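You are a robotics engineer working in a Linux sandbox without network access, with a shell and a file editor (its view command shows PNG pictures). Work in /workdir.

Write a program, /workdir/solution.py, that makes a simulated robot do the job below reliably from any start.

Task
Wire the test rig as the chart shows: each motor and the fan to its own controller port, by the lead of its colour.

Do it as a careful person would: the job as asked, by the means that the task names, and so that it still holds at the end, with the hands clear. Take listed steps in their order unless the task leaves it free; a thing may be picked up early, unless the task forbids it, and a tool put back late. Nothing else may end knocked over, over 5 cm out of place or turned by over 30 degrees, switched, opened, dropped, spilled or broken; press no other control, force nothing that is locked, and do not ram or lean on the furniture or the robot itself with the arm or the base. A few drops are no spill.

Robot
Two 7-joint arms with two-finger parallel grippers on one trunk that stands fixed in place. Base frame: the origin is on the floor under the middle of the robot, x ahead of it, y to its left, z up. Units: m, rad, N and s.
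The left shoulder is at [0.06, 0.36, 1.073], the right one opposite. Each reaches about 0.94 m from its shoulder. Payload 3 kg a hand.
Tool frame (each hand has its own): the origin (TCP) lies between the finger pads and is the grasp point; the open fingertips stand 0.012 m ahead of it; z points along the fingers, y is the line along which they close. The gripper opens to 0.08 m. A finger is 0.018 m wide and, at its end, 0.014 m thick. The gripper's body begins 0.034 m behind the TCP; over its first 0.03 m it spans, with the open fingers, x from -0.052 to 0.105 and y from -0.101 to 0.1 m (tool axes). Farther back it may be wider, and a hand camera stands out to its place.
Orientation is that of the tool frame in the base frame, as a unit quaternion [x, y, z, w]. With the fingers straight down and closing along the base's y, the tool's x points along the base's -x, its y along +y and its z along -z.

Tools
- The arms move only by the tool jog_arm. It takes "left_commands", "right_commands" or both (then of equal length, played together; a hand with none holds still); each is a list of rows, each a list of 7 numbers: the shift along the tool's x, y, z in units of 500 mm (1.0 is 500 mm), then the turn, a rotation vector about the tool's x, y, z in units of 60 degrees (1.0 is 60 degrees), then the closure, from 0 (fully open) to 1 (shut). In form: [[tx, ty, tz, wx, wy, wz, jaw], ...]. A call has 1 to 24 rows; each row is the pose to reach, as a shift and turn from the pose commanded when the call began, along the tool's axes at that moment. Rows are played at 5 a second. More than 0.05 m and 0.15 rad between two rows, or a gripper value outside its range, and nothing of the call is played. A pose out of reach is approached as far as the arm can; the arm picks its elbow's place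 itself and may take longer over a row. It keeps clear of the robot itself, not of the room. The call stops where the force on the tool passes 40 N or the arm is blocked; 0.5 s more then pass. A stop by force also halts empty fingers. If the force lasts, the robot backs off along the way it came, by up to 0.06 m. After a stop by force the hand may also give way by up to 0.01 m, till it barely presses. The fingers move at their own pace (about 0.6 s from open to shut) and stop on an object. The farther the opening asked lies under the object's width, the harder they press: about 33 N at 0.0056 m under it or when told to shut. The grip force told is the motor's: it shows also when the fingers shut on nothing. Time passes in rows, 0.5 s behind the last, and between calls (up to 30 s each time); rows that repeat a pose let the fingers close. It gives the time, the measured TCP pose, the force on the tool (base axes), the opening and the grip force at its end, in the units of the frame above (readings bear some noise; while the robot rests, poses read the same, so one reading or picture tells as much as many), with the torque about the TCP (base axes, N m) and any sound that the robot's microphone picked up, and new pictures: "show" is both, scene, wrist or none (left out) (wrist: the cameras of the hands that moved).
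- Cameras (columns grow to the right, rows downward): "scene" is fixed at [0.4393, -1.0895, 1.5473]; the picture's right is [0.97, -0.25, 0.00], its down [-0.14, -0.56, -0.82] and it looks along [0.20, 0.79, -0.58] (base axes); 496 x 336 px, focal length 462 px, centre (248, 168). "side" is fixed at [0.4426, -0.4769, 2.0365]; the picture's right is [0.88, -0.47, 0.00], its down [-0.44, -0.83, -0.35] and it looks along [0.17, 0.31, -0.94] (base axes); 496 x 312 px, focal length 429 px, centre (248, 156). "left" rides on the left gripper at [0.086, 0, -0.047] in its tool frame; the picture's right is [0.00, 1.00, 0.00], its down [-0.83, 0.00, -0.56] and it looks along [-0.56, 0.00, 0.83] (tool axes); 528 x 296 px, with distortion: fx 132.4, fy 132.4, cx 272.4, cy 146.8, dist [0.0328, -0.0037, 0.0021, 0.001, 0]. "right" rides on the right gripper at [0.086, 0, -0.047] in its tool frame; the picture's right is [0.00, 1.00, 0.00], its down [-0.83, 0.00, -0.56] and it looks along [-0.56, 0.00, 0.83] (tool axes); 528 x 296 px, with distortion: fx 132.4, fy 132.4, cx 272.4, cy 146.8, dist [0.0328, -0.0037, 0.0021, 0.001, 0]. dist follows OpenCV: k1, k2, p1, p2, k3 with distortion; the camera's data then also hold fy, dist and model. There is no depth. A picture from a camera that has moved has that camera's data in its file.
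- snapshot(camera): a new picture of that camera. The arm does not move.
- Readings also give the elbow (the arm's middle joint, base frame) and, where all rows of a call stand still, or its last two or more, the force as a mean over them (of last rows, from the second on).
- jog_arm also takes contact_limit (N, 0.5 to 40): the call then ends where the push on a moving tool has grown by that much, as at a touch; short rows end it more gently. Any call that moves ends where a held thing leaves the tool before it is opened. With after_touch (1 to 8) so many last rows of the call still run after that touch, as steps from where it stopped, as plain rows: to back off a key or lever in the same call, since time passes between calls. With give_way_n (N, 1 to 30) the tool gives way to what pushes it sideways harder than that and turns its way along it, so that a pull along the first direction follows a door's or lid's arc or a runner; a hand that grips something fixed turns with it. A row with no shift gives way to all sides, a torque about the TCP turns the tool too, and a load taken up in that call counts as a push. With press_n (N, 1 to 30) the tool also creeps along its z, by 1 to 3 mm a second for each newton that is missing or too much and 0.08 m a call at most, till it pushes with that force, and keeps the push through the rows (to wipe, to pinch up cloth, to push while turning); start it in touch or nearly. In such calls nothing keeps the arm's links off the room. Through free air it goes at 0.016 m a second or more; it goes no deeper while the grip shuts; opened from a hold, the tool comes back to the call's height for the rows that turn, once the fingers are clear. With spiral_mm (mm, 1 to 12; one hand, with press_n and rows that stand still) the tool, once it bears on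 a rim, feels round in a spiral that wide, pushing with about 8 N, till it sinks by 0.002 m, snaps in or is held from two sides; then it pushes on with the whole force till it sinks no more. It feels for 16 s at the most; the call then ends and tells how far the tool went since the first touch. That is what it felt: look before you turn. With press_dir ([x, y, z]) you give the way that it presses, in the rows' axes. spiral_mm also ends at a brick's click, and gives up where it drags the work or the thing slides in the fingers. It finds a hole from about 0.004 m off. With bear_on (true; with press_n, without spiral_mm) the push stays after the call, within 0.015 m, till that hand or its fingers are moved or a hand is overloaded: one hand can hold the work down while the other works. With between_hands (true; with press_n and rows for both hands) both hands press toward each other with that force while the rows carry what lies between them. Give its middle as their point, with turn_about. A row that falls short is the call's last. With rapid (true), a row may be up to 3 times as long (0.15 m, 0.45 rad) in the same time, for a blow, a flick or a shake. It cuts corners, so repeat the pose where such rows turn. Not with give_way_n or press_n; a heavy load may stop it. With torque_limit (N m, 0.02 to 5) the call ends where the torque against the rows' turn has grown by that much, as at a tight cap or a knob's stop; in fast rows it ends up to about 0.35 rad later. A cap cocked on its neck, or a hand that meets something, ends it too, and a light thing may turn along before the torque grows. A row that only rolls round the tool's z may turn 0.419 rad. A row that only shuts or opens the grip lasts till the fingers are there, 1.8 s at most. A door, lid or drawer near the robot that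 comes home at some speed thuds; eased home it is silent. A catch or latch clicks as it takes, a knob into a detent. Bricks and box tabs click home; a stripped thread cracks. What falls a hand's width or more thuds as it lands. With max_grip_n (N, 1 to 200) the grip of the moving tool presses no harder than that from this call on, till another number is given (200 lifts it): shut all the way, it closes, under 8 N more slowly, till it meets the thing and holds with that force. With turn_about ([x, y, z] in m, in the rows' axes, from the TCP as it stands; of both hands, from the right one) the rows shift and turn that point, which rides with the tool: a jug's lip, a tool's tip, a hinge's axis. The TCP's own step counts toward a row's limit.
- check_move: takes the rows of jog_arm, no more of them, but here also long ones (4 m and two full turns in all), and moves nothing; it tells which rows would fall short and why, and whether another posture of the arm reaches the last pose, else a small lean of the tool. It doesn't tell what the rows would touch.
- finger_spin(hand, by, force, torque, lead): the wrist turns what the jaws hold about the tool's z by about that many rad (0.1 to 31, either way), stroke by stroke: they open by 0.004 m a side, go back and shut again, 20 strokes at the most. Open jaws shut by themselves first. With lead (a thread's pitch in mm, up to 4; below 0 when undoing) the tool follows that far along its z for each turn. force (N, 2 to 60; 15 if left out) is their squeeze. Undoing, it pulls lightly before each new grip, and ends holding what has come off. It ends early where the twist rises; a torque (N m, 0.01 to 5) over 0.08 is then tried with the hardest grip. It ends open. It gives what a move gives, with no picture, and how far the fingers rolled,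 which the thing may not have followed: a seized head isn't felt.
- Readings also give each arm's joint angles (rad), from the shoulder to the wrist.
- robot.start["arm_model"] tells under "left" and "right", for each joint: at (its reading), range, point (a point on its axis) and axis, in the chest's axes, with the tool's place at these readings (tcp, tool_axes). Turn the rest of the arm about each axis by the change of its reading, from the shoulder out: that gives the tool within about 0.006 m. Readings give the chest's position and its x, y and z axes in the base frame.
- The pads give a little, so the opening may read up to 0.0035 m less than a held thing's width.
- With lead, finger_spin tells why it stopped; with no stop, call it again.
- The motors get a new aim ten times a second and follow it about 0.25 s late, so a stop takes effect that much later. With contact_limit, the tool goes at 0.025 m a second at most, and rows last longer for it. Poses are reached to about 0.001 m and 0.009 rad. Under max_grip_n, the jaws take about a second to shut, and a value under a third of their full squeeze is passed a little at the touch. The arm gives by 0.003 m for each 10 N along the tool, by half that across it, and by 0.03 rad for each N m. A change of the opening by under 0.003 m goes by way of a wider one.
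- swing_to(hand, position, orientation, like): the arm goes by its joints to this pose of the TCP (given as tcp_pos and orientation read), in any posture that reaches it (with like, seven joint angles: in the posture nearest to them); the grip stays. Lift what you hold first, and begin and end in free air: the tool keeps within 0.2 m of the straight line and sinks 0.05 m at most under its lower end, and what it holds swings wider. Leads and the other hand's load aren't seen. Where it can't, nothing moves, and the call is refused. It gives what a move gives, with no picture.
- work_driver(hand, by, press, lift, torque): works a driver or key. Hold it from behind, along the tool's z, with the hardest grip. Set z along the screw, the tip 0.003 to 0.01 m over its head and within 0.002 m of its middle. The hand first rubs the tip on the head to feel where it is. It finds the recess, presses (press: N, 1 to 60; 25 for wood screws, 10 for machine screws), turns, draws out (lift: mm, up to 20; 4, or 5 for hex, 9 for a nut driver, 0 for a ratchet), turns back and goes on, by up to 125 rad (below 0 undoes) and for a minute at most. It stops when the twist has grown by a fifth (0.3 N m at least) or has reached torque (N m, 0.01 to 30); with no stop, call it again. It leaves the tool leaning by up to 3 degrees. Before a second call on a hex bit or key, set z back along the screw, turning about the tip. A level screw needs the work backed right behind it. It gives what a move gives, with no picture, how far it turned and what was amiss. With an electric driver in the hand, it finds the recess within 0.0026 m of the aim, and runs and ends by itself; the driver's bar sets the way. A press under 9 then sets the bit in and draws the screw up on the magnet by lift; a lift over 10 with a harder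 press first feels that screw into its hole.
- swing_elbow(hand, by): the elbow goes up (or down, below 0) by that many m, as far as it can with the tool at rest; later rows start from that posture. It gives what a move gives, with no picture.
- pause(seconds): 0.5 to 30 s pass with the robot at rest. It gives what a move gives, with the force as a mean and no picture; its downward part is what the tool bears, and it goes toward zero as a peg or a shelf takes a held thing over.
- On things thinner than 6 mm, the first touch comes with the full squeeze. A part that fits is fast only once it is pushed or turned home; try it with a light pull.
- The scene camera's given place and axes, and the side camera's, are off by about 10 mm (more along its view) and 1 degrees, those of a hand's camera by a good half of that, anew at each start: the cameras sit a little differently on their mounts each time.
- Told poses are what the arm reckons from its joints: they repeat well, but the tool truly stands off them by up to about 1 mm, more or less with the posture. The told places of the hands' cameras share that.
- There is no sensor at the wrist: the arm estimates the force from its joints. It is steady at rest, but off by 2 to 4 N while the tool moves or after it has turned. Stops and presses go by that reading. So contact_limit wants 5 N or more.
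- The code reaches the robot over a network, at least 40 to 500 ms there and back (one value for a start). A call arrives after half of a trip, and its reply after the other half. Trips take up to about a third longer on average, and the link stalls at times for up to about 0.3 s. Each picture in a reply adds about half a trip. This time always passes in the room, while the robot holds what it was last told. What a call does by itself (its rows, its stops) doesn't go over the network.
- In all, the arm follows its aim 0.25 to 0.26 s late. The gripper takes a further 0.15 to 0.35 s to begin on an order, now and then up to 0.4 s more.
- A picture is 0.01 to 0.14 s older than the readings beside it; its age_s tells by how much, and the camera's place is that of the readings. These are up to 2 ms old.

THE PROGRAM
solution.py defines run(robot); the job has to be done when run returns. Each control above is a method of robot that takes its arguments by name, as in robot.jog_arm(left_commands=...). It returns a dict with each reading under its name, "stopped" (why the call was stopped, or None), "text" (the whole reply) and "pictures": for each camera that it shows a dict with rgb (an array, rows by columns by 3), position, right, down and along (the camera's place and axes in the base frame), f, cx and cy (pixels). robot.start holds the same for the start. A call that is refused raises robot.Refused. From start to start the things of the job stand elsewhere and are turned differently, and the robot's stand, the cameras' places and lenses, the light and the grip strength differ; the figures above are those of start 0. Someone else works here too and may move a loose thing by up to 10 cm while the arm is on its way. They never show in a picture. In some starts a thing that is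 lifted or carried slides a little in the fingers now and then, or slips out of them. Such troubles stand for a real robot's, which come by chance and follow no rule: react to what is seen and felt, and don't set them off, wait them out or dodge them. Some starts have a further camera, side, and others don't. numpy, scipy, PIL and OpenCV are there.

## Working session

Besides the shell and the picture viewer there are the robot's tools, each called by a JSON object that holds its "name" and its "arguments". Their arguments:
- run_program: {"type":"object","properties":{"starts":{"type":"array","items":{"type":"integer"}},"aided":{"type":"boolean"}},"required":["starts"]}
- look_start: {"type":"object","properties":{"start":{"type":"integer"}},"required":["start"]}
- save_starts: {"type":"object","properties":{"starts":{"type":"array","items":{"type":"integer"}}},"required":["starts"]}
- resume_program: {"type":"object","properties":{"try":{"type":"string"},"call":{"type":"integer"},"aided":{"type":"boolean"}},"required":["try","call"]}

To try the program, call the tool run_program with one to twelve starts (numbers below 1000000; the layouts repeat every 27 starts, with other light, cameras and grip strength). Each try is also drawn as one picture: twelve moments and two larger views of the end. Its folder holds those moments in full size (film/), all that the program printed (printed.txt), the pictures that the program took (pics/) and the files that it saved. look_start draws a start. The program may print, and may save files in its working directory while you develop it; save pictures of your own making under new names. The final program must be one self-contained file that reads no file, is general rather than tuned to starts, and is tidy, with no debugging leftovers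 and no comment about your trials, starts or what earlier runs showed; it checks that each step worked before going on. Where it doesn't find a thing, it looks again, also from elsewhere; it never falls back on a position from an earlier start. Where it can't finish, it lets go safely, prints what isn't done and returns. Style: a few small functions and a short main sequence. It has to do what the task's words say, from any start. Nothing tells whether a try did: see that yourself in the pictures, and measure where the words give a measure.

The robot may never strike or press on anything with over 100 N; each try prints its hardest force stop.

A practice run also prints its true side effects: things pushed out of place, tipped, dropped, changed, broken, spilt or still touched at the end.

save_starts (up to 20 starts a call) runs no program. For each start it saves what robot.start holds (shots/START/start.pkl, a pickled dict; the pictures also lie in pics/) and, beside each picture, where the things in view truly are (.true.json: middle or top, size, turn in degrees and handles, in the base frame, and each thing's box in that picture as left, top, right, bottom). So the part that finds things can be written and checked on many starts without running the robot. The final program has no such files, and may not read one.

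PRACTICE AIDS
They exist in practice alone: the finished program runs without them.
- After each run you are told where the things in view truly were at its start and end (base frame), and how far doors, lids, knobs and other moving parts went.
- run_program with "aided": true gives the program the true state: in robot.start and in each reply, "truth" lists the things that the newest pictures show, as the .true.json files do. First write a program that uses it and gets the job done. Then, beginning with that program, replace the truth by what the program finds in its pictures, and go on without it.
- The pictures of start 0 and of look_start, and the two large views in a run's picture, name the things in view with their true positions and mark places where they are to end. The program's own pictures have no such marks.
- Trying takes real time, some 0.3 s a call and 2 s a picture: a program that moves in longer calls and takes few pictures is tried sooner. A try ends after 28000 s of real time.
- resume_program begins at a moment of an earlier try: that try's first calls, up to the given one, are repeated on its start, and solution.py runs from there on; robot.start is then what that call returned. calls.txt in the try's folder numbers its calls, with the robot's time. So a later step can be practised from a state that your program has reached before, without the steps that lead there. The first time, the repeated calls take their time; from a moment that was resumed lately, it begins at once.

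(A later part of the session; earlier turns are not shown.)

```bash
cd /workdir && sed -n 1,520p solution.py
```

```text
"""Wire the test rig: each lead goes from the device to the controller port of its colour."""
from collections import Counter, defaultdict
from contextlib import contextmanager
from dataclasses import dataclass, field, replace
from functools import cache
from itertools import islice, product

import cv2
import numpy as np
from scipy.optimize import least_squares
from scipy.spatial.transform import Rotation

# Hue ranges (degrees) of the leads and of the labels over their sockets.
HUES = {"red": (340, 8), "blue": (216, 250), "yellow": (27.5, 66), "green": (105, 170), "orange": (8.5, 27)}

BENCH_Z = 0.74                      # nominal height of the bench top; the survey refines it
SOCKET_RISE = 0.030                 # middle of a socket over the bench
LABEL_RISE = 0.022                  # middle of a label over its socket
SOCKET_SIZE = (0.013, 0.007)
LABEL_SIZE = (0.026, 0.014)
PLUG_WIDTH, PLUG_HEIGHT = 0.016, 0.013
PLUG_NOSE = 0.0205                  # from the middle of a plug to the end of its metal tip
CORD_LENGTH = 0.30
LEAD_LENGTH = CORD_LENGTH + 4 * PLUG_NOSE
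LIFT = np.array([0.0, 0.0, 0.045])  # a plug is carried this far over the bench
TILT = np.radians(25)               # lean of the hand over a plug that it holds
PIXEL_NOISE = 0.08
POSE_NOISE = np.array([0.0002] * 3 + [0.0006] * 3)
UP = np.array([0.0, 0.0, 1.0])


class Trouble(Exception):
    """A step did not work."""


# ---------------------------------------------------------------- geometry

class Pose:
    """A rigid placement: position p and rotation matrix R."""

    def __init__(self, p=(0, 0, 0), R=None):
        self.p = np.array(p, float)
        self.R = np.eye(3) if R is None else np.array(R, float)

    def __matmul__(self, other):
        return Pose(self.place(other.p), self.R @ other.R)

    def place(self, points):
        return np.asarray(points, float) @ self.R.T + self.p

    def local(self, points):
        return (np.asarray(points, float) - self.p) @ self.R

    def inverse(self):
        return Pose(-self.p @ self.R, self.R.T)

    def shifted(self, by):
        return Pose(self.p + by, self.R)

    def nudged(self, step):
        """The pose after a shift (first three) and a turn (last three) in its own axes."""
        return self @ Pose(step[:3], turn(step[3:6]))

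    def step_to(self, other):
        return np.r_[self.local(other.p), Rotation.from_matrix(self.R.T @ other.R).as_rotvec()]

    @property
    def yaw(self):
        return np.arctan2(self.R[1, 0], self.R[0, 0])


def turn(vector):
    return cv2.Rodrigues(np.array(vector, float))[0]


# ---------------------------------------------------------------- pictures

def to_hsv(rgb):
    return cv2.cvtColor(cv2.GaussianBlur(np.float32(rgb), (0, 0), 0.6), cv2.COLOR_RGB2HSV)


def without_cast(rgb):
    """The picture with its grey things made neutral; they are told from the bench by being less blue."""
    pixels = cv2.resize(rgb, None, fx=0.25, fy=0.25, interpolation=cv2.INTER_AREA).reshape(-1, 3) + 0.004
    tints = pixels / pixels.mean(1, keepdims=True)
    blue = tints[:, 2] - tints[:, 0]
    pale = (pixels.min(1) > 0.3) & (abs(tints - 1) < [0.2, 0.08, 0.2]).all(1)
    cast = np.median(np.r_[tints[pale & (blue < np.percentile(blue, 90) - 0.28)], [[1, 1, 1]]], 0)
    return np.float32(np.minimum(rgb * cast[0] / cast, 1))


def has_hue(hue, colour):
    low, high = HUES[colour]
    return (hue - low) % 360 < (high - low) % 360


def colour_masks(hsv, vivid):
    """Where the picture has each lead's colour; blue must be more vivid than the blue bench around it."""
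    hue, saturation, value = cv2.split(hsv)
    glare = np.interp(value, [0.5, 0.97], [0, 0.42]) + (value > 0.98) * np.interp(saturation, [0.65, 0.82], [0.29, 0])
    hue /= 1 + (hue < 66) * glare                   # strong light turns warm hues yellower
    bench = (abs(hue - 210) < 20) & (saturation > 0.12) & (value > 0.2)
    bench &= saturation < np.median(np.r_[saturation[bench], 0.35]) + 0.1
    share, total = (cv2.blur(np.float32(image), (61, 61)) for image in (bench, bench * saturation))
    floors = {"blue": (total + 0.0035) / (share + 0.01) + 0.15}
    return {colour: np.uint8(has_hue(hue, colour) & (value > 0.12) & (saturation > floors.get(colour, vivid)))
            for colour in HUES}


class View:
    """A picture with its camera; mount corrects the camera's told place."""

    def __init__(self, picture, mount=np.zeros(6)):
        self.rgb = without_cast(picture["rgb"] / 255)
        axes = np.array([picture["right"], picture["down"], picture["along"]]).T
        self.told = Pose(picture["position"], Rotation.from_matrix(axes).as_matrix())
        self.camera = self.told.nudged(mount)
        self.focal = np.array([picture["f"], picture.get("fy", picture["f"])])
        self.centre = np.array([picture["cx"], picture["cy"]]) - 0.5
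        self.dist = np.array(picture.get("dist", np.zeros(5)), float)
        self.hsv = to_hsv(self.rgb)
        self.masks = colour_masks(self.hsv, 0.35)

    def project(self, points, camera=None):
        q = (camera or self.camera).local(points)
        depth = np.maximum(q[..., 2], 1e-3)
        x, y = q[..., 0] / depth, q[..., 1] / depth
        k1, k2, p1, p2, k3 = self.dist
        r = np.minimum(x * x + y * y, 6)
        gain = 1 + r * (k1 + r * (k2 + r * k3))
        bent = [x * gain + 2 * p1 * x * y + p2 * (r + 2 * x * x),
                y * gain + 2 * p2 * x * y + p1 * (r + 2 * y * y)]
        return np.stack(bent, -1) * self.focal + self.centre

    def rays(self, pixels):
        scaled = (np.reshape(pixels, (-1, 1, 2)) - self.centre) / self.focal
        flat = cv2.undistortPoints(scaled, np.eye(3), self.dist).reshape(-1, 2)
        return np.c_[flat, np.ones(len(flat))] @ self.camera.R.T

    def at_height(self, pixels, z):
        rays = self.rays(pixels)
        return self.camera.p + rays * ((z - self.camera.p[2]) / np.minimum(rays[:, 2:], -1e-3))

    def sees(self, points):
        """Which points lie in the picture, above the part that the fingers take up."""
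        pixels = self.project(points)
        limit = [self.rgb.shape[1] - 3, self.centre[1] + 0.33 * self.focal[1]]
        return np.all((pixels > 2) & (pixels < limit), axis=-1)

    def sample(self, image, points):
        """The image's values at a grid of points in the room."""
        pixels = self.project(points).astype(np.float32)
        return cv2.remap(image, pixels[..., 0], pixels[..., 1], cv2.INTER_LINEAR)

    def others(self, colour):
        """Where the picture has leads of the other colours, with their blurred edges."""
        mask = np.max([self.masks[other] for other in HUES if other != colour], axis=0)
        return cv2.dilate(cv2.medianBlur(mask, 3), None)

    def lead(self, colour):
        """Where the picture has this lead, also where another one crosses in front of it."""
        others = self.others(colour)
        own = self.masks[colour] & (1 - others)
        bridged = cv2.morphologyEx(own, cv2.MORPH_CLOSE, cv2.getStructuringElement(cv2.MORPH_ELLIPSE, (21, 21)))
        return np.float32(own | bridged & cv2.dilate(others, None))

    def shows(self, colours, points):
        """Whether the picture has one of the colours at each point."""
        return np.any([self.sample(self.masks[colour], points[None])[0] for colour in colours], axis=0)


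# ---------------------------------------------------------------- the rig

class Rig:
    """The row of sockets, numbered from the left, as one arm has measured it."""

    def __init__(self, frame, sockets):
        sockets = sorted(sockets, key=lambda socket: -socket[1])
        self.frame = frame
        self.colours = [colour for colour, _ in sockets]
        self.along = np.array([along for _, along in sockets])
        self.seats = [frame @ Pose([-0.0125, along, 0]) for along in self.along]
        self.rest_z = frame.p[2] - SOCKET_RISE + PLUG_HEIGHT / 2

    def pair(self, colour):
        return {number for number, label in enumerate(self.colours) if label == colour}

    def joined(self, other):
        """This rig with the sockets added that only the other arm has seen."""
        theirs = zip(other.colours, self.frame.local([seat.p for seat in other.seats])[:, 1])
        added = [(colour, along) for colour, along in theirs if abs(self.along - along).min() > 0.02]
        return Rig(self.frame, list(zip(self.colours, self.along)) + added)

    def hits(self, points, filled, margin=0.0):
        """Which points lie in the rig, in the plugs that fill its sockets, or behind it at the chart."""
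        depth, along, rise = np.moveaxis(self.frame.local(points) + [margin, 0, -margin], -1, 0)
        abreast = (along < self.along[0] + 0.025 + margin) & (along > self.along[-1] - 0.025 - margin)
        hit = abreast & (depth > 0) & (rise < np.where(depth < 0.025, 0.046, 0.062)) | (depth > 0.09)
        for number in filled:
            half_width = np.where(depth > -0.026, 0.009, 0.004) + margin
            hit |= (abs(along - self.along[number]) < half_width) & (depth > -0.05) & (abs(rise) < 0.008)
        return hit


def label_masks(view):
    """Colour masks for the labels; these are so pale that red and orange share a mask."""
    masks = colour_masks(view.hsv, 0.24)
    masks["red"] = masks["orange"] = masks["red"] | masks["orange"]
    return masks


def label_sightings(view):
    """Colour and rough place of each label-sized patch of colour on a light grey ground."""
    grey = (view.hsv[..., 1] < 0.28) & (view.hsv[..., 2] > 0.2)
    for colour, mask in label_masks(view).items():
        solid = cv2.morphologyEx(mask, cv2.MORPH_CLOSE, np.ones((3, 9), np.uint8))
        for outline in cv2.findContours(solid, cv2.RETR_EXTERNAL, cv2.CHAIN_APPROX_NONE)[0]:
            rim = view.at_height(outline, BENCH_Z + SOCKET_RISE + LABEL_RISE)
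            if len(outline) < 20 or not 0.018 < np.ptp(rim[:, 1]) < 0.06:
                continue
            patch = cv2.drawContours(np.zeros_like(solid), [outline], 0, 1, -1)
            ring = cv2.dilate(patch, None, iterations=3) > cv2.dilate(patch, None, iterations=1)
            tint = np.median(view.rgb[patch * mask > 0], 0) / (np.median(view.rgb[ring], 0) + 0.001)
            if grey[ring].mean() > 0.7 and has_hue(to_hsv([[tint]])[0, 0, 0], colour):
                yield colour, rim.mean(0)


def rough_rig(views):
    """The frame of the row of sockets (x into them) and each one's colour and place along it."""
    seen = [sighting for view in views for sighting in label_sightings(view)]
    if len(seen) < 4:
        raise Trouble("the rig's labels are not in view")
    colours, points = np.array([c for c, _ in seen]), np.array([p for _, p in seen])
    frames = [Pose(p - LABEL_RISE * UP, turn(yaw * UP))
              for p in points for yaw in np.arange(-0.4, 0.41, 0.02)]
    frame = max(frames, key=lambda f: np.exp(-(f.local(points)[:, 0] / 0.006) ** 2).sum())
    depth, along = frame.local(points).T[:2]
    sockets, left = [], abs(depth) < 0.012
    while left.any():
        alike = left & left[:, None] & (colours == colours[:, None]) & (abs(along - along[:, None]) < 0.02)
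        group = max(alike, key=np.sum)
        sockets.append((str(colours[group][0]), np.median(along[group])))
        left &= abs(along - sockets[-1][1]) > np.where(colours == sockets[-1][0], 0.06, 0.02)
    return Rig(frame, sockets)


def find_rectangle(view, image, frame, middle, size, reach):
    """Pixel of the middle of a bright rectangle on the rig's face, sought within reach of middle."""
    step, border = 0.0005, 0.003
    half = np.array(size) / 2
    across, rise = (np.arange(-n, n + 1) * step for n in np.rint((half + border + reach) / step))
    y, z = np.meshgrid(across, rise)
    grid = frame.place(middle + np.stack([0 * y, y, z], -1))
    cut = round(reach / step)
    inner = np.s_[cut:-cut, cut:-cut]
    if not view.sees(grid[inner]).all():
        return None
    shape = np.clip((half[0] - abs(y)) / 0.002 + 0.5, 0, 1) * np.clip((half[1] - abs(z)) / 0.002 + 0.5, 0, 1)
    lettering = np.ones(np.int32(1.2 * half[::-1] / step) | 1)
    solid = cv2.morphologyEx(view.sample(image, grid), cv2.MORPH_CLOSE, lettering)
    match = cv2.matchTemplate(solid, shape[inner].astype(np.float32), cv2.TM_CCOEFF_NORMED)
    row, column = np.unravel_index(match.argmax(), match.shape)
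    if match.max() < 0.55 or not (0 < row < 2 * cut and 0 < column < 2 * cut):
        return None
    weight = np.maximum(match - (match.max() - 0.08), 0)
    rows, columns = np.indices(match.shape) - cut
    offset = step * np.array([0, (weight * columns).sum(), (weight * rows).sum()]) / weight.sum()
    return view.project(frame.place(middle + offset))


def rig_marks(view, rig, reach):
    """Rows of (socket number, height over the socket, pixel) for the labels and openings seen."""
    masks, marks = label_masks(view), []
    for number, (colour, along) in enumerate(zip(rig.colours, rig.along)):
        sight = rig.frame.local(view.camera.p) - [0, along, LABEL_RISE]
        if -sight[0] < 0.2 * np.linalg.norm(sight):
            continue
        tint = np.ptp(view.rgb, axis=2) * cv2.dilate(masks[colour], None, iterations=2)
        wanted = [(LABEL_RISE, tint, LABEL_SIZE)]
        if reach < 0.006:
            wanted.append((0, -view.rgb.mean(2), SOCKET_SIZE))
        for rise, image, size in wanted:
            pixel = find_rectangle(view, image, rig.frame, np.array([0, along, rise]), size, reach)
            if pixel is not None:
                marks.append([number, rise, *pixel])
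    return np.reshape(marks, (-1, 4))


def damped(error):
    """Errors in units of their spread, flattened so that outliers count for little."""
    return error / (1 + (error / 2) ** 2) ** 0.35


def adjust(views, marks, rig, mount, pixel_spread):
    """Fit the camera's mount (with the doubt left in it), the rig's frame and its sockets to all the marks."""
    shared = 9 + len(rig.along)

    def unpack(x):
        return x[:6], rig.frame.nudged([x[6], 0, x[7], 0, 0, x[8]]), x[9:shared]

    def misfit(x):
        mount, frame, along = unpack(x)
        parts = [np.r_[mount / [0.005, 0.005, 0.012, 0.012, 0.012, 0.012], (along - rig.along) / 0.05,
                       (frame.p[2] - BENCH_Z - SOCKET_RISE) / 0.001]]
        for view, seen, jitter in zip(views, marks, x[shared:].reshape(-1, 6)):
            points = frame.place(np.c_[0 * seen[:, 0], along[seen[:, 0].astype(int)], seen[:, 1]])
            error = view.project(points, view.told.nudged(mount + jitter)) - seen[:, 2:]
            parts.append(np.r_[jitter / POSE_NOISE, damped(error.ravel() / pixel_spread)])
        return parts

    guess = np.r_[mount, 0, 0, 0, rig.along, np.zeros(6 * len(views))]
    row_view = np.concatenate([[k - 1] * len(part) for k, part in enumerate(misfit(guess))])
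    column_view = (np.arange(len(guess)) - shared) // 6
    result = least_squares(lambda x: np.concatenate(misfit(x)), guess, x_scale=0.001, max_nfev=20,
                           jac_sparsity=(column_view < 0) | (column_view == row_view[:, None]),
                           tr_options={"atol": 1e-10, "btol": 1e-10, "maxiter": 400})
    mount, frame, along = unpack(result.x)
    doubt = np.sqrt(np.diag(np.linalg.inv((result.jac.T @ result.jac).toarray() + np.eye(len(guess))))[:3].max())
    return mount, doubt, frame, list(zip(rig.colours, along))


def calibrate(views):
    """The camera's true mount, the doubt in it, and the rig with the sockets that this camera has seen well."""
    mount, frame, sockets = np.zeros(6), None, None
    for reach in (0.02, 0.02, 0.008, 0.004, 0.003):
        rig = rough_rig(views[1:]) if reach > 0.006 else Rig(frame, sockets)
        marks = [rig_marks(view, rig, reach) for view in views]
        mount, doubt, frame, sockets = adjust(views, marks, rig, mount, 50 * reach)
        for view in views:
            view.camera = view.told.nudged(mount)
    sightings = np.bincount(np.concatenate(marks)[:, 0].astype(int), minlength=len(sockets))
    sure = [socket for socket, count in zip(sockets, sightings) if count >= 4]
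    if len(sure) < 3:
        raise Trouble("the sockets could not be measured")
    return mount, doubt, Rig(frame, sure)


# ---------------------------------------------------------------- plugs

def block(back, front, back_section, front_section):
    """The six faces (corners anticlockwise from outside) of a block that runs along x."""
    corners = np.array([[x, y * width / 2, z * height / 2]
                        for x, (width, height) in ((back, back_section), (front, front_section))
                        for y in (-1, 1) for z in (-1, 1)])
    return corners[[[0, 1, 3, 2], [4, 6, 7, 5], [0, 4, 5, 1], [2, 3, 7, 6], [0, 2, 6, 4], [1, 5, 7, 3]]]


def lattice(xs, ys, zs):
    return np.stack(np.meshgrid(xs, ys, zs, indexing="ij"), -1).reshape(-1, 3)


# A plug's frame: the middle of its coloured body, x towards the metal tip, y across its width.
BODY = block(-0.0125, 0.0125, (PLUG_WIDTH, PLUG_HEIGHT), (PLUG_WIDTH, PLUG_HEIGHT))
TIP = block(0.0125, PLUG_NOSE, (0.012, 0.0055), (0.012, 0.0055))
BOOT = block(-PLUG_NOSE, -0.0125, (0.005, 0.003), (0.008, 0.005))
FACES = np.concatenate([BODY, TIP, BOOT])


class Patch:
    """The part of a view around a plug, to be compared with drawings of that plug."""

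    def __init__(self, view, hidden, plug, blur):
        self.view, self.blur = view, blur
        outline = view.project(plug.place(FACES)).reshape(-1, 2)
        low, high = (outline.min(0) - 8).astype(int), (outline.max(0) + 9).astype(int)
        grid = np.dstack(np.meshgrid(*map(np.arange, low, high))).astype(np.float32)
        self.shape, self.pixels = grid.shape[:2], grid.reshape(-1, 2).T
        rgb = cv2.remap(view.rgb, grid, None, cv2.INTER_NEAREST)
        self.visible = cv2.remap(np.float32(1 - hidden), grid, None, cv2.INTER_NEAREST)[..., None]
        rgb = (rgb - 0.5 * rgb.mean(2, keepdims=True)) * self.visible
        cover = self.cover(plug)
        self.core = cover[:, :12].sum(1) > 0.02
        outside = (cover.sum(1) < 0.02).reshape(*self.shape, 1) * self.visible
        spread = sum(weight * cv2.GaussianBlur(np.dstack([rgb * outside, outside]), (0, 0), sigma)
                     for weight, sigma in ((1, 1.2), (1e-3, 5)))
        self.ground = (spread[..., :3] / (spread[..., 3:] + 1e-9)).reshape(-1, 3)[self.core]
        self.share = cv2.GaussianBlur(self.visible, (0, 0), blur).reshape(-1, 1)[self.core]
        self.seen = cv2.GaussianBlur(rgb, (0, 0), blur).reshape(-1, 3)[self.core]

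    def cover(self, plug):
        """How much of each pixel each face of the plug covers."""
        corners = self.view.project(plug.place(FACES))
        edges = np.roll(corners, -1, 1) - corners
        facing = edges[:, 0, 0] * edges[:, 1, 1] < edges[:, 0, 1] * edges[:, 1, 0]
        inward = edges[facing][..., ::-1] * [1, -1] / np.linalg.norm(edges[facing], axis=2, keepdims=True)
        inside = np.clip(inward @ self.pixels - (inward * corners[facing]).sum(2, keepdims=True), -0.5, 0.5)
        cover = np.zeros((len(FACES), self.pixels.shape[1]), np.float32)
        cover[facing] = np.maximum(inside[:, :2] + inside[:, 2:], 0).prod(1)
        body, tip, boot = cover[:6], cover[6:12], cover[12:]
        for part, in_front in ((tip, facing[1]), (boot, facing[0])):
            near, far = (part, body) if in_front else (body, part)
            far *= np.clip((1 - near.sum(0)) / (far.sum(0) + 1e-6), 0, 1)
        image = cv2.GaussianBlur(cover.T.reshape(*self.shape, -1), (0, 0), 0.55) * self.visible
        return cv2.GaussianBlur(image, (0, 0), self.blur).reshape(-1, len(FACES))

    def misfit(self, plug):
        """The picture less a drawing of the plug in the colours that suit it best."""
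        cover = self.cover(plug)[self.core].astype(float)
        rest = self.seen - (self.share - cover.sum(1, keepdims=True)) * self.ground
        alike = np.kron(np.eye(3), np.eye(6) - 0.99 / 6)
        colours = np.linalg.solve(cover.T @ cover + 0.3 * alike, cover.T @ rest)
        return rest - cover @ colours


def fit_plug(views, colour, guess, spread):
    """The plug's pose that best explains the views, held near the expected one, and its misfit."""
    plug, hidden = guess, [view.others(colour) for view in views]
    for blur in (1.6, 1.6, 1.2, 1.2, 0.8, 0.8, 0.6, 0.6, 0.6):
        rows, errors = [np.diag(1 / spread)], [guess.step_to(plug) / spread]
        misfits = []
        for view, mask in zip(views, hidden):
            patch = Patch(view, mask, plug, blur)
            misfit = patch.misfit(plug)
            size = np.linalg.norm(misfit, axis=1, keepdims=True)
            weight = 1 / (PIXEL_NOISE * np.sqrt(1 + (size / 0.05) ** 2))
            probes = np.diag([0.0003] * 3 + [0.02] * 3)
            slope = np.array([((patch.misfit(plug.nudged(probe)) - misfit) * weight).ravel() / probe.sum()
                              for probe in probes]).T
            rows.append(slope)
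            errors.append((misfit * weight).ravel())
            misfits.append(np.linalg.norm(size) / (np.linalg.norm(patch.seen - patch.share * patch.ground) + 1e-3))
        step = -np.linalg.lstsq(np.concatenate(rows), np.concatenate(errors), rcond=None)[0]
        plug = plug.nudged(1.3 * step / max(1, abs(step / ([0.004] * 3 + [0.15] * 3)).max()))
    return plug, max(misfits)


def plug_candidates(view, colour, height):
    """Places at this height where the picture shows a patch of the colour thicker than a cord."""
    cell = 0.0015
    xs, ys = np.arange(0.42, 0.9, cell), view.camera.p[1] + np.arange(-0.5, 0.5, cell)
    grid = lattice(xs, ys, [height]).reshape(len(xs), len(ys), 3)
    bulk = cv2.GaussianBlur(view.sample(view.lead(colour), grid), (0, 0), 5)
    peaks = (bulk == cv2.dilate(bulk, np.ones((13, 13)))) & (bulk > 0.45) & (bulk < 0.995)
    return [place for place in grid[peaks] if view.sees(place + [[-0.016, 0, 0], [0.016, 0, 0.003]]).all()]


def rough_plug(view, colour, place):
    """The flat-lying pose near a place that has colour on the body, a bright tip and a dark boot."""
    tint = cv2.GaussianBlur(view.lead(colour), (0, 0), 0.6)
    hidden = view.others(colour)
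    bright, light = np.where(hidden, 0.45, view.rgb.min(2)), np.where(hidden, 0.35, view.rgb.max(2))
    probes = [(tint, 1.0, lattice([-0.0105, -0.005, 0, 0.005, 0.0105], [-0.006, 0, 0.006], [0, 0.005])),
              (tint, -1.0, lattice([-0.01, -0.005, 0, 0.005, 0.01], [-0.012, 0.012], [0.002])),
              (bright, 1.5, lattice([0.0165, 0.019], [-0.004, 0, 0.004], [0.003])),
              (light, -0.7, lattice([-0.016, -0.019], [-0.001, 0.001], [0.002]))]
    shifts = place + lattice(*[np.arange(-0.0045, 0.005, 0.0015)] * 2, [0])
    turns = np.array([turn(yaw * UP) for yaw in np.arange(0, 2 * np.pi, 0.13)])
    score = 0
    for image, weight, points in probes:
        grid = (points @ turns.transpose(0, 2, 1))[:, None] + shifts[None, :, None]
        score = score + weight * view.sample(image, grid.reshape(-1, len(points), 3)).mean(1)
    best_turn, best_shift = divmod(score.argmax(), len(shifts))
    return Pose(shifts[best_shift], turns[best_turn]), score.max()


# ---------------------------------------------------------------- the arms

def hand_pose(p, yaw=0.0, tilt=TILT, roll=0.0):
    """Fingers down and camera in front, leant back by tilt so that the fingers point ahead."""
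    return Pose(p, turn(yaw * UP) @ turn([roll, 0, 0]) @ turn([0, -tilt, 0]) @ np.diag([1.0, -1, -1]))


def way_points(start, goal, step=0.04, angle=0.13):
    change = start.step_to(goal)
    count = int(max(np.linalg.norm(change[:3]) / step, np.linalg.norm(change[3:]) / angle)) + 1
    return [start.nudged(change * (k + 1) / count) for k in range(count)]


class Linkage:
    """An arm's kinematics, to tell beforehand whether it can follow a path."""

    def __init__(self, model, chest):
        self.zero = np.array(model["at"])
        self.low, self.high = np.array(model["range"]).T + [[0.04], [-0.04]]
        self.points = chest.place(model["point"])
        self.axes = np.array(model["axis"]) @ chest.R.T
        self.tool = chest @ Pose(model["tcp"], np.array(model["tool_axes"]).T)

    def forward(self, joints):
        link, points, axes = Pose(), [], []
        for point, axis, angle in zip(self.points, self.axes, joints - self.zero):
            points.append(link.place(point))
            axes.append(link.R @ axis)
            R = turn(axis * angle)
            link = link @ Pose(point - R @ point, R)
        tool = link @ self.tool
        return tool, np.c_[np.cross(axes, tool.p - np.array(points)), axes].T

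    def advance(self, joints, pose, easing):
        """The least change of the joints towards a pose; a joint at its limit stays there."""
        tool, jacobian = self.forward(joints)
        error = (tool.step_to(pose).reshape(2, 3) @ tool.R.T).ravel()
        wish, free = -easing * joints[4] * np.eye(7)[4], np.ones(7, bool)
        while True:
            movable = jacobian * free
            change = wish + movable.T @ np.linalg.solve(movable @ movable.T + 2e-5 * np.eye(6),
                                                        error - jacobian @ wish)
            allowed = np.clip(change, self.low - joints, self.high - joints)
            barred = abs(allowed - change) > 1e-9
            if not barred.any():
                return joints + change, error
            wish, free = np.where(barred, allowed, wish), free & ~barred

    def follow(self, joints, *goals, easing=0.0):
        """Joint angles after straight moves through the goals, or None if the arm falls short.

        With easing the elbow also swings so as to untwist the forearm."""
        joints = np.array(joints)
        for goal in goals:
            for pose in way_points(self.forward(joints)[0], goal) + [goal] * (10 if easing else 3):
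                joints, error = self.advance(joints, pose, easing)
            if abs(error[:3]).max() > 0.001 or abs(error[3:]).max() > 0.01 or abs(joints[4]) > 1.45:
                return None
        return joints


class Arm:
    """One arm with its gripper, its camera and what that camera knows of the rig."""

    def __init__(self, robot, name):
```

View /workdir/start0/pics/000_scene.png

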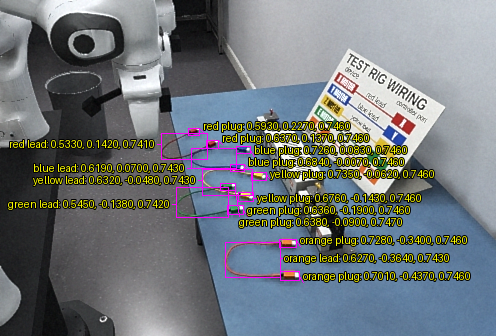

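{"name": "run_program", "arguments": {"starts": [324,326,329,332,335,338,341,344,348,350]}}

```text
start 324: the program ran to its end; ended at 944 s after 556 calls; force stops 0; side effects: none; picture: runs/046_start324/film.png
truly, at the start (base frame, m): red lead middle [0.533, 0.142, 0.741]; red plug middle [0.593, 0.227, 0.746], turned -64.0 degrees; red plug middle [0.637, 0.137, 0.746], turned -64.0 degrees; blue lead middle [0.619, 0.071, 0.743]; blue plug middle [0.726, 0.084, 0.746], turned -115.0 degrees; blue plug middle [0.684, -0.007, 0.746], turned -115.0 degrees; yellow lead middle [0.632, -0.048, 0.743]; yellow plug middle [0.735, -0.061, 0.746], turned -126.0 degrees; yellow plug middle [0.676, -0.142, 0.746], turned -126.0 degrees; green lead middle [0.545, -0.138, 0.742]; green plug middle [0.638, -0.09, 0.747], turned -91.0 degrees; green plug middle [0.636, -0.19, 0.746], turned -91.0 degrees; orange lead middle [0.627, -0.364, 0.743]; orange plug middle [0.728, -0.34, 0.746], turned -106.0 degrees; orange plug middle [0.701, -0.436, 0.746], turned -106.0 degrees
truly, at the end (base frame, m): red lead middle [0.695, 0.091, 0.758]; red plug middle [0.782, 0.16, 0.77], turned -90.0 degrees; red plug middle [0.782, 0.021, 0.77], turned -90.0 degrees; blue lead middle [0.694, 0.026, 0.756]; blue plug middle [0.782, 0.09, 0.77], turned -90.0 degrees; blue plug middle [0.782, -0.027, 0.77], turned -90.0 degrees; yellow lead middle [0.698, -0.157, 0.756]; yellow plug middle [0.782, -0.075, 0.77], turned -90.0 degrees; yellow plug middle [0.782, -0.24, 0.77], turned -90.0 degrees; green lead middle [0.7, -0.214, 0.755]; green plug middle [0.782, -0.123, 0.77], turned -90.0 degrees; green plug middle [0.782, -0.305, 0.77], turned -90.0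 degrees; orange lead middle [0.704, -0.27, 0.755]; orange plug middle [0.782, -0.171, 0.77], turned -90.0 degrees; orange plug middle [0.782, -0.37, 0.77], turned -91.0 degrees

start 326: the program ran to its end; ended at 984 s after 681 calls; force stops 0; side effects: none; picture: runs/046_start326/film.png
truly, at the start (base frame, m): red lead middle [0.651, 0.218, 0.743]; red plug middle [0.756, 0.212, 0.746], turned -122.0 degrees; red plug middle [0.703, 0.127, 0.746], turned -122.0 degrees; blue lead middle [0.563, -0.014, 0.743]; blue plug middle [0.653, 0.039, 0.746], turned -89.0 degrees; blue plug middle [0.656, -0.061, 0.746], turned -89.0 degrees; yellow lead middle [0.679, -0.119, 0.743]; yellow plug middle [0.759, -0.045, 0.746], turned -82.0 degrees; yellow plug middle [0.773, -0.144, 0.746], turned -82.0 degrees; green lead middle [0.668, -0.242, 0.743]; green plug middle [0.754, -0.183, 0.746], turned -84.0 degrees; green plug middle [0.764, -0.282, 0.746], turned -84.0 degrees; orange lead middle [0.603, -0.505, 0.743]; orange plug middle [0.672, -0.427, 0.746], turned -70.0 degrees; orange plug middle [0.706, -0.521, 0.746], turned -70.0 degrees
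truly, at the end (base frame, m): red lead middle [0.695, 0.041, 0.756]; red plug middle [0.782, 0.11, 0.77], turned -90.0 degrees; red plug middle [0.782, -0.029, 0.77], turned -90.0 degrees; blue lead middle [0.693, -0.018, 0.755]; blue plug middle [0.782, 0.04, 0.769], turned -90.0 degrees; blue plug middle [0.782, -0.077, 0.77], turned -90.0 degrees; yellow lead middle [0.699, -0.215, 0.756]; yellow plug middle [0.782, -0.125, 0.77], turned -90.0 degrees; yellow plug middle [0.782, -0.29, 0.77], turned -90.0 degrees; green lead middle [0.701, -0.264, 0.754]; green plug middle [0.782, -0.173, 0.77], turned -90.0 degrees; green plug middle [0.782, -0.355, 0.769], turned -90.0 degrees; orange lead middle [0.703, -0.32, 0.759]; orange plug middle [0.782, -0.221, 0.77], turned -90.0 degrees; orange plug middle [0.782, -0.42, 0.77], turned -90.0 degrees

start 329: the program ran to its end; ended at 1181 s after 581 calls; force stops 0; side effects: none; picture: runs/046_start329/film.png
truly, at the start (base frame, m): red lead middle [0.547, 0.269, 0.742]; red plug middle [0.65, 0.282, 0.746], turned -111.0 degrees; red plug middle [0.614, 0.189, 0.747], turned -112.0 degrees; blue lead middle [0.65, 0.191, 0.743]; blue plug middle [0.754, 0.2, 0.746], turned -114.0 degrees; blue plug middle [0.713, 0.108, 0.746], turned -114.0 degrees; yellow lead middle [0.68, 0.02, 0.743]; yellow plug middle [0.774, 0.064, 0.746], turned -94.0 degrees; yellow plug middle [0.768, -0.036, 0.746], turned -94.0 degrees; green lead middle [0.661, -0.147, 0.743]; green plug middle [0.748, -0.09, 0.746], turned -86.0 degrees; green plug middle [0.756, -0.19, 0.746], turned -86.0 degrees; orange lead middle [0.669, -0.39, 0.743]; orange plug middle [0.716, -0.297, 0.746], turned -56.0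 degrees; orange plug middle [0.772, -0.38, 0.746], turned -56.0 degrees
truly, at the end (base frame, m): red lead middle [0.695, 0.141, 0.758]; red plug middle [0.783, 0.21, 0.77], turned -90.0 degrees; red plug middle [0.782, 0.071, 0.771], turned -90.0 degrees; blue lead middle [0.693, 0.082, 0.756]; blue plug middle [0.783, 0.14, 0.77], turned -90.0 degrees; blue plug middle [0.782, 0.023, 0.77], turned -90.0 degrees; yellow lead middle [0.698, -0.108, 0.756]; yellow plug middle [0.782, -0.025, 0.77], turned -90.0 degrees; yellow plug middle [0.782, -0.19, 0.77], turned -90.0 degrees; green lead middle [0.7, -0.162, 0.755]; green plug middle [0.782, -0.073, 0.77], turned -90.0 degrees; green plug middle [0.782, -0.255, 0.77], turned -91.0 degrees; orange lead middle [0.703, -0.22, 0.76]; orange plug middle [0.782, -0.121, 0.77], turned -90.0 degrees; orange plug middle [0.782, -0.32, 0.77], turned -90.0 degrees

start 332: the program ran to its end; ended at 849 s after 565 calls; force stops 0; side effects: none; picture: runs/046_start332/film.png
truly, at the start (base frame, m): red lead middle [0.522, 0.119, 0.742]; red plug middle [0.609, 0.177, 0.746], turned -85.0 degrees; red plug middle [0.617, 0.077, 0.746], turned -84.0 degrees; blue lead middle [0.56, 0.049, 0.743]; blue plug middle [0.628, 0.126, 0.746], turned -75.0 degrees; blue plug middle [0.668, 0.012, 0.747], turned -85.0 degrees; yellow lead middle [0.651, -0.002, 0.743]; yellow plug middle [0.714, 0.081, 0.746], turned -68.0 degrees; yellow plug middle [0.755, -0.01, 0.746], turned -65.0 degrees; green lead middle [0.654, -0.189, 0.743]; green plug middle [0.742, -0.132, 0.746], turned -84.0 degrees; green plug middle [0.748, -0.232, 0.746], turned -87.0 degrees; orange lead middle [0.635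, -0.23, 0.744]; orange plug middle [0.731, -0.191, 0.746], turned -96.0 degrees; orange plug middle [0.72, -0.29, 0.746], turned -96.0 degrees
truly, at the end (base frame, m): red lead middle [0.695, 0.141, 0.756]; red plug middle [0.782, 0.21, 0.77], turned -90.0 degrees; red plug middle [0.782, 0.071, 0.771], turned -90.0 degrees; blue lead middle [0.693, 0.081, 0.757]; blue plug middle [0.782, 0.14, 0.771], turned -90.0 degrees; blue plug middle [0.782, 0.023, 0.77], turned -90.0 degrees; yellow lead middle [0.697, -0.107, 0.758]; yellow plug middle [0.782, -0.025, 0.77], turned -90.0 degrees; yellow plug middle [0.782, -0.19, 0.77], turned -90.0 degrees; green lead middle [0.701, -0.164, 0.756]; green plug middle [0.782, -0.073, 0.77], turned -90.0 degrees; green plug middle [0.782, -0.255, 0.77], turned -90.0 degrees; orange lead middle [0.703, -0.22, 0.758]; orange plug middle [0.782, -0.121, 0.77], turned -90.0 degrees; orange plug middle [0.782, -0.32, 0.77], turned -90.0 degrees

start 335: the program ran to its end; ended at 857 s after 552 calls; force stops 0; side effects: none; picture: runs/046_start335/film.png
truly, at the start (base frame, m): red lead middle [0.548, 0.208, 0.742]; red plug middle [0.605, 0.295, 0.746], turned -62.0 degrees; red plug middle [0.652, 0.207, 0.747], turned -62.0 degrees; blue lead middle [0.523, 0.1, 0.741]; blue plug middle [0.617, 0.145, 0.746], turned -93.0 degrees; blue plug middle [0.612, 0.045, 0.746], turned -93.0 degrees; yellow lead middle [0.673, 0.2, 0.743]; yellow plug middle [0.773, 0.229, 0.746], turned -103.0 degrees; yellow plug middle [0.751, 0.131, 0.746], turned -103.0 degrees; green lead middle [0.564, -0.106, 0.743]; green plug middle [0.631, -0.027, 0.746], turned -69.0 degrees; green plug middle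 [0.667, -0.12, 0.746], turned -69.0 degrees; orange lead middle [0.583, -0.213, 0.743]; orange plug middle [0.687, -0.21, 0.746], turned -117.0 degrees; orange plug middle [0.642, -0.299, 0.746], turned -117.0 degrees
truly, at the end (base frame, m): red lead middle [0.695, 0.24, 0.758]; red plug middle [0.783, 0.31, 0.77], turned -90.0 degrees; red plug middle [0.783, 0.171, 0.77], turned -90.0 degrees; blue lead middle [0.693, 0.182, 0.756]; blue plug middle [0.783, 0.24, 0.77], turned -90.0 degrees; blue plug middle [0.782, 0.122, 0.77], turned -90.0 degrees; yellow lead middle [0.697, -0.008, 0.758]; yellow plug middle [0.783, 0.075, 0.77], turned -90.0 degrees; yellow plug middle [0.782, -0.09, 0.77], turned -90.0 degrees; green lead middle [0.701, -0.064, 0.755]; green plug middle [0.782, 0.027, 0.77], turned -90.0 degrees; green plug middle [0.782, -0.155, 0.77], turned -90.0 degrees; orange lead middle [0.703, -0.121, 0.758]; orange plug middle [0.782, -0.021, 0.77], turned -90.0 degrees; orange plug middle [0.782, -0.22, 0.77], turned -90.0 degrees

start 338: the program ran to its end; ended at 1031 s after 618 calls; force stops 0; side effects: none; picture: runs/046_start338/film.png
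truly, at the start (base frame, m): red lead middle [0.683, 0.281, 0.743]; red plug middle [0.787, 0.276, 0.746], turned -121.0 degrees; red plug middle [0.735, 0.191, 0.746], turned -121.0 degrees; blue lead middle [0.63, -0.019, 0.743]; blue plug middle [0.705, 0.054, 0.746], turned -75.0 degrees; blue plug middle [0.732, -0.043, 0.746], turned -75.0 degrees; yellow lead middle [0.657, -0.038, 0.745]; yellow plug middle [0.751, 0.012, 0.746], turned -96.0 degrees; yellow plug middle [0.741, -0.088, 0.746], turned -96.0 degrees; green lead middle [0.576, -0.142, 0.743]; green plug middle [0.664, -0.086, 0.746], turned -86.0 degrees; green plug middle [0.671, -0.186, 0.746], turned -86.0 degrees; orange lead middle [0.632, -0.337, 0.743]; orange plug middle [0.719, -0.279, 0.746], turned -85.0 degrees; orange plug middle [0.727, -0.379, 0.746], turned -85.0 degrees
truly, at the end (base frame, m): red lead middle [0.695, 0.14, 0.756]; red plug middle [0.782, 0.209, 0.77], turned -90.0 degrees; red plug middle [0.782, 0.07, 0.77], turned -90.0 degrees; blue lead middle [0.693, 0.081, 0.756]; blue plug middle [0.782, 0.14, 0.77], turned -90.0 degrees; blue plug middle [0.782, 0.023, 0.77], turned -90.0 degrees; yellow lead middle [0.7, -0.115, 0.759]; yellow plug middle [0.782, -0.026, 0.77], turned -90.0 degrees; yellow plug middle [0.782, -0.19, 0.77], turned -90.0 degrees; green lead middle [0.7, -0.164, 0.756]; green plug middle [0.782, -0.074, 0.77], turned -90.0 degrees; green plug middle [0.782, -0.255, 0.77], turned -91.0 degrees; orange lead middle [0.704, -0.221, 0.755]; orange plug middle [0.782, -0.121, 0.77], turned -90.0 degrees; orange plug middle [0.782, -0.32, 0.77], turned -90.0 degrees

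start 341: the program ran to its end; ended at 1133 s after 655 calls; force stops 0; side effects: none; picture: runs/046_start341/film.png
truly, at the start (base frame, m): red lead middle [0.588, 0.192, 0.743]; red plug middle [0.634, 0.286, 0.746], turned -55.0 degrees; red plug middle [0.692, 0.204, 0.746], turned -55.0 degrees; blue lead middle [0.658, 0.043, 0.743]; blue plug middle [0.713, 0.131, 0.746], turned -61.0 degrees; blue plug middle [0.762, 0.044, 0.746], turned -60.0 degrees; yellow lead middle [0.654, -0.166, 0.747]; yellow plug middle [0.734, -0.1, 0.746], turned -80.0 degrees; yellow plug middle [0.751, -0.198, 0.746], turned -80.0 degrees; green lead middle [0.556, -0.064, 0.743]; green plug middle [0.657, -0.039, 0.746], turned -105.0 degrees; green plug middle [0.632, -0.135, 0.746], turned -105.0 degrees; orange lead middle [0.589, -0.303, 0.743]; orange plug middle [0.693, -0.3, 0.746], turned -117.0 degrees; orange plug middle [0.647, -0.389, 0.746], turned -117.0 degrees
truly, at the end (base frame, m): red lead middle [0.695, 0.14, 0.758]; red plug middle [0.782, 0.209, 0.77], turned -90.0 degrees; red plug middle [0.782, 0.071, 0.77], turned -90.0 degrees; blue lead middle [0.693, 0.081, 0.756]; blue plug middle [0.783, 0.14, 0.77], turned -90.0 degrees; blue plug middle [0.782, 0.023, 0.77], turned -90.0 degrees; yellow lead middle [0.699, -0.108, 0.756]; yellow plug middle [0.782, -0.025, 0.77], turned -90.0 degrees; yellow plug middle [0.782, -0.19, 0.77], turned -90.0 degrees; green lead middle [0.701, -0.163, 0.757]; green plug middle [0.782, -0.073, 0.77], turned -90.0 degrees; green plug middle [0.782, -0.255, 0.77], turned -90.0 degrees; orange lead middle [0.703, -0.22, 0.756]; orange plug middle [0.782, -0.121, 0.77], turned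 -90.0 degrees; orange plug middle [0.782, -0.32, 0.77], turned -90.0 degrees

start 344: the program ran to its end; ended at 868 s after 559 calls; force stops 0; side effects: none; picture: runs/046_start344/film.png
truly, at the start (base frame, m): red lead middle [0.58, 0.153, 0.743]; red plug middle [0.674, 0.196, 0.746], turned -94.0 degrees; red plug middle [0.667, 0.096, 0.746], turned -94.0 degrees; blue lead middle [0.528, 0.021, 0.741]; blue plug middle [0.626, 0.054, 0.746], turned -100.0 degrees; blue plug middle [0.609, -0.044, 0.746], turned -100.0 degrees; yellow lead middle [0.643, -0.06, 0.743]; yellow plug middle [0.718, 0.003, 0.746], turned -73.0 degrees; yellow plug middle [0.747, -0.093, 0.746], turned -73.0 degrees; green lead middle [0.553, -0.159, 0.742]; green plug middle [0.652, -0.127, 0.746], turned -101.0 degrees; green plug middle [0.633, -0.225, 0.747], turned -101.0 degrees; orange lead middle [0.627, -0.264, 0.743]; orange plug middle [0.731, -0.269, 0.746], turned -121.0 degrees; orange plug middle [0.679, -0.354, 0.746], turned -121.0 degrees
truly, at the end (base frame, m): red lead middle [0.695, 0.141, 0.756]; red plug middle [0.782, 0.21, 0.77], turned -90.0 degrees; red plug middle [0.783, 0.071, 0.77], turned -90.0 degrees; blue lead middle [0.693, 0.082, 0.756]; blue plug middle [0.782, 0.14, 0.77], turned -90.0 degrees; blue plug middle [0.782, 0.023, 0.77], turned -90.0 degrees; yellow lead middle [0.699, -0.101, 0.756]; yellow plug middle [0.782, -0.025, 0.771], turned -90.0 degrees; yellow plug middle [0.782, -0.19, 0.77], turned -90.0 degrees; green lead middle [0.7, -0.165, 0.758]; green plug middle [0.782, -0.073, 0.77], turned -90.0 degrees; green plug middle [0.782, -0.255, 0.77], turned -90.0 degrees; orange lead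 middle [0.703, -0.22, 0.758]; orange plug middle [0.782, -0.121, 0.771], turned -90.0 degrees; orange plug middle [0.782, -0.32, 0.771], turned -90.0 degrees

start 348: the program ran to its end; ended at 888 s after 572 calls; force stops 0; side effects: none; picture: runs/046_start348/film.png
truly, at the start (base frame, m): red lead middle [0.66, 0.254, 0.743]; red plug middle [0.728, 0.332, 0.746], turned -70.0 degrees; red plug middle [0.763, 0.238, 0.746], turned -70.0 degrees; blue lead middle [0.588, 0.022, 0.744]; blue plug middle [0.691, 0.041, 0.747], turned -108.0 degrees; blue plug middle [0.659, -0.056, 0.746], turned -109.0 degrees; yellow lead middle [0.654, 0.044, 0.743]; yellow plug middle [0.735, 0.109, 0.746], turned -80.0 degrees; yellow plug middle [0.752, 0.011, 0.746], turned -80.0 degrees; green lead middle [0.653, -0.174, 0.743]; green plug middle [0.739, -0.115, 0.746], turned -84.0 degrees; green plug middle [0.75, -0.214, 0.746], turned -84.0 degrees; orange lead middle [0.563, -0.301, 0.743]; orange plug middle [0.662, -0.27, 0.746], turned -102.0 degrees; orange plug middle [0.642, -0.368, 0.746], turned -102.0 degrees
truly, at the end (base frame, m): red lead middle [0.695, 0.14, 0.757]; red plug middle [0.783, 0.209, 0.77], turned -90.0 degrees; red plug middle [0.782, 0.071, 0.77], turned -90.0 degrees; blue lead middle [0.693, 0.081, 0.755]; blue plug middle [0.782, 0.139, 0.77], turned -90.0 degrees; blue plug middle [0.782, 0.022, 0.77], turned -90.0 degrees; yellow lead middle [0.697, -0.108, 0.758]; yellow plug middle [0.782, -0.026, 0.77], turned -90.0 degrees; yellow plug middle [0.782, -0.19, 0.77], turned -90.0 degrees; green lead middle [0.701, -0.164, 0.755]; green plug middle [0.782, -0.073, 0.77], turned -90.0 degrees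; green plug middle [0.782, -0.255, 0.77], turned -90.0 degrees; orange lead middle [0.703, -0.22, 0.757]; orange plug middle [0.782, -0.121, 0.77], turned -90.0 degrees; orange plug middle [0.782, -0.32, 0.769], turned -90.0 degrees

start 350: the program ran to its end; ended at 1030 s after 618 calls; force stops 0; side effects: none; picture: runs/046_start350/film.png
truly, at the start (base frame, m): red lead middle [0.597, 0.261, 0.743]; red plug middle [0.684, 0.319, 0.746], turned -85.0 degrees; red plug middle [0.693, 0.219, 0.746], turned -85.0 degrees; blue lead middle [0.642, 0.043, 0.743]; blue plug middle [0.746, 0.049, 0.746], turned -115.0 degrees; blue plug middle [0.703, -0.041, 0.746], turned -114.0 degrees; yellow lead middle [0.633, -0.052, 0.744]; yellow plug middle [0.719, 0.006, 0.746], turned -87.0 degrees; yellow plug middle [0.728, -0.095, 0.746], turned -85.0 degrees; green lead middle [0.59, -0.166, 0.743]; green plug middle [0.69, -0.139, 0.746], turned -103.0 degrees; green plug middle [0.667, -0.236, 0.746], turned -103.0 degrees; orange lead middle [0.567, -0.313, 0.743]; orange plug middle [0.667, -0.283, 0.746], turned -102.0 degrees; orange plug middle [0.645, -0.381, 0.746], turned -102.0 degrees
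truly, at the end (base frame, m): red lead middle [0.695, 0.14, 0.757]; red plug middle [0.783, 0.209, 0.77], turned -90.0 degrees; red plug middle [0.782, 0.07, 0.77], turned -90.0 degrees; blue lead middle [0.693, 0.081, 0.755]; blue plug middle [0.782, 0.139, 0.77], turned -90.0 degrees; blue plug middle [0.782, 0.022, 0.77], turned -89.0 degrees; yellow lead middle [0.698, -0.109, 0.756]; yellow plug middle [0.782, -0.025, 0.77], turned -90.0 degrees; yellow plug middle [0.782, -0.19, 0.77], turned -90.0 degrees; green lead middle [0.7, -0.163, 0.757]; green plug middle [0.782, -0.073, 0.77], turned -90.0 degrees; green plug middle [0.782, -0.255, 0.77], turned -90.0 degrees; orange lead middle [0.703, -0.223, 0.759]; orange plug middle [0.782, -0.121, 0.77], turned -90.0 degrees; orange plug middle [0.782, -0.32, 0.77], turned -90.0 degrees
```

```bash
cd /workdir && python pat.py 046; wc -c runs/046_*/printed.txt; cat pat.py; cat snap.py; ls runs/046_start329 runs/046_start329/film; head -20 runs/046_start329/calls.txt
```

```text
start324 0 IN IN IN IN IN IN IN IN 15@271 IN IN 15@348 15@368 15@387 15@406 15@425 15@444 15@463 15@482 14@501 15@519 14@538
start326 0 IN 15@95(looks11) 7@123(looks7) 10@130 IN 7@181(looks7) 10@188 IN 7@238(looks7) 10@245 7@276(looks11) 10@283 IN IN IN 14@382 15@400 14@420 15@438 14@457 15@475 15@494 14@513 15@531 15@550 15@569 15@588 14@607 15@625 14@644 14@662
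start329 0 IN IN IN IN IN IN 15@218 IN IN IN 15@322 IN 15@373 15@392 15@411 15@430 15@449 15@469 15@488 15@507 15@526 14@545 14@563
start332 0 14@57 14@81 IN IN IN IN IN IN IN IN IN IN 15@375 15@395 15@414 15@433 15@452 15@471 15@490 15@509 15@528 14@547
start335 0 IN IN IN IN 14@162 IN IN IN IN IN IN 15@344 15@363 15@382 15@401 14@420 15@438 15@457 15@476 15@496 15@515 14@534
start338 0 IN IN IN IN 14@162 IN 14@211 IN IN IN IN 15@342 IN 15@392 15@412 15@431 14@450 15@468 15@487 15@506 15@525 15@544 14@563 15@581 14@600
start341 0 IN IN IN IN IN IN IN IN IN 15@295 15@320 15@345 15@370 15@395 IN 15@447 15@467 15@486 15@505 15@524 15@543 15@562 15@581 15@600 14@619 14@637
start344 0 IN IN IN IN 14@165 IN IN IN 14@268 IN IN IN 15@369 15@389 15@408 15@427 15@446 15@465 15@484 15@503 15@522 14@541
start348 0 IN IN IN IN 14@161 14@184 IN IN IN IN IN IN 15@364 15@383 15@402 15@421 15@440 15@460 15@479 15@498 15@517 14@536 14@554
start350 0 IN IN IN IN 14@162 IN IN IN IN 14@293 IN 15@342 IN 15@392 15@411 14@430 15@448 14@467 15@485 15@504 15@523 15@542 15@561 15@580 14@599
0 runs/046_start324/printed.txt
0 runs/046_start326/printed.txt
0 runs/046_start329/printed.txt
0 runs/046_start332/printed.txt
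0 runs/046_start335/printed.txt
0 runs/046_start338/printed.txt
0 runs/046_start341/printed.txt
0 runs/046_start344/printed.txt
0 runs/046_start348/printed.txt
0 runs/046_start350/printed.txt
0 total
import glob,sys,re,os
for d in sorted(glob.glob(f'runs/{sys.argv[1]}_*')):
    C=[l.split() for l in open(d+'/calls.txt')];C=[c for c in C if c[3]!='swing_to']
    S=[i for i,c in enumerate(C) if c[3]=='snapshot'][20:]
    out=[];prev=0;run=1
    for a,b in zip(S,S[1:]):
        g=b-a
        if g>4: out.append((g,int(C[a][0]),run));run=1
        else: run+=1
    s=' '.join(f'{g}@{n}' + (f'(looks{r})' if r>5 else '') for g,n,r in out)
    s=re.sub(r'\b[78]@\d+ (10|11)@\d+( |$)','IN ',s)
    print(d[9:],os.path.getsize(d+'/printed.txt'),s)
import cv2,glob,numpy as np
def snap(d,call):
    C=[l.split() for l in open(d+'/calls.txt')];S=[int(c[0]) for c in C if c[3]=='snapshot']
    F=[f for f in sorted(glob.glob(d+'/pics/*.png')) if not f.split('/')[-1].startswith('000')]
    return cv2.imread(F[S.index(min(s for s in S if s>=call))])[:, 90:450]
def durs(d,a,b):
    C=[l.split() for l in open(d+'/calls.txt')]
    print(d,a,' '.join(f'{c[3][:2]}{float(c[1])-float(p[1]):.1f}' for p,c in zip(C[a-1:],C[a:b])))
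runs/046_start329:
calls.txt
film
film.png
pics
printed.txt
solution.py

runs/046_start329/film:
00_0s.png
01_37s.png
02_82s.png
03_138s.png
04_195s.png
05_275s.png
06_386s.png
07_537s.png
08_739s.png
09_868s.png
10_1015s.png
11_1181s.png
1 2.8 s jog_arm
2 5.2 s swing_to
3 8.1 s jog_arm
4 10.1 s swing_to
5 14.0 s jog_arm
6 14.6 s snapshot
7 17.1 s jog_arm
8 17.7 s snapshot
9 20.1 s jog_arm
10 20.6 s snapshot
11 23.4 s jog_arm
12 23.9 s snapshot
13 26.1 s jog_arm
14 26.6 s snapshot
15 28.6 s jog_arm
16 29.2 s snapshot
17 31.5 s jog_arm
18 32.0 s snapshot
19 34.2 s jog_arm
20 34.7 s snapshot
```

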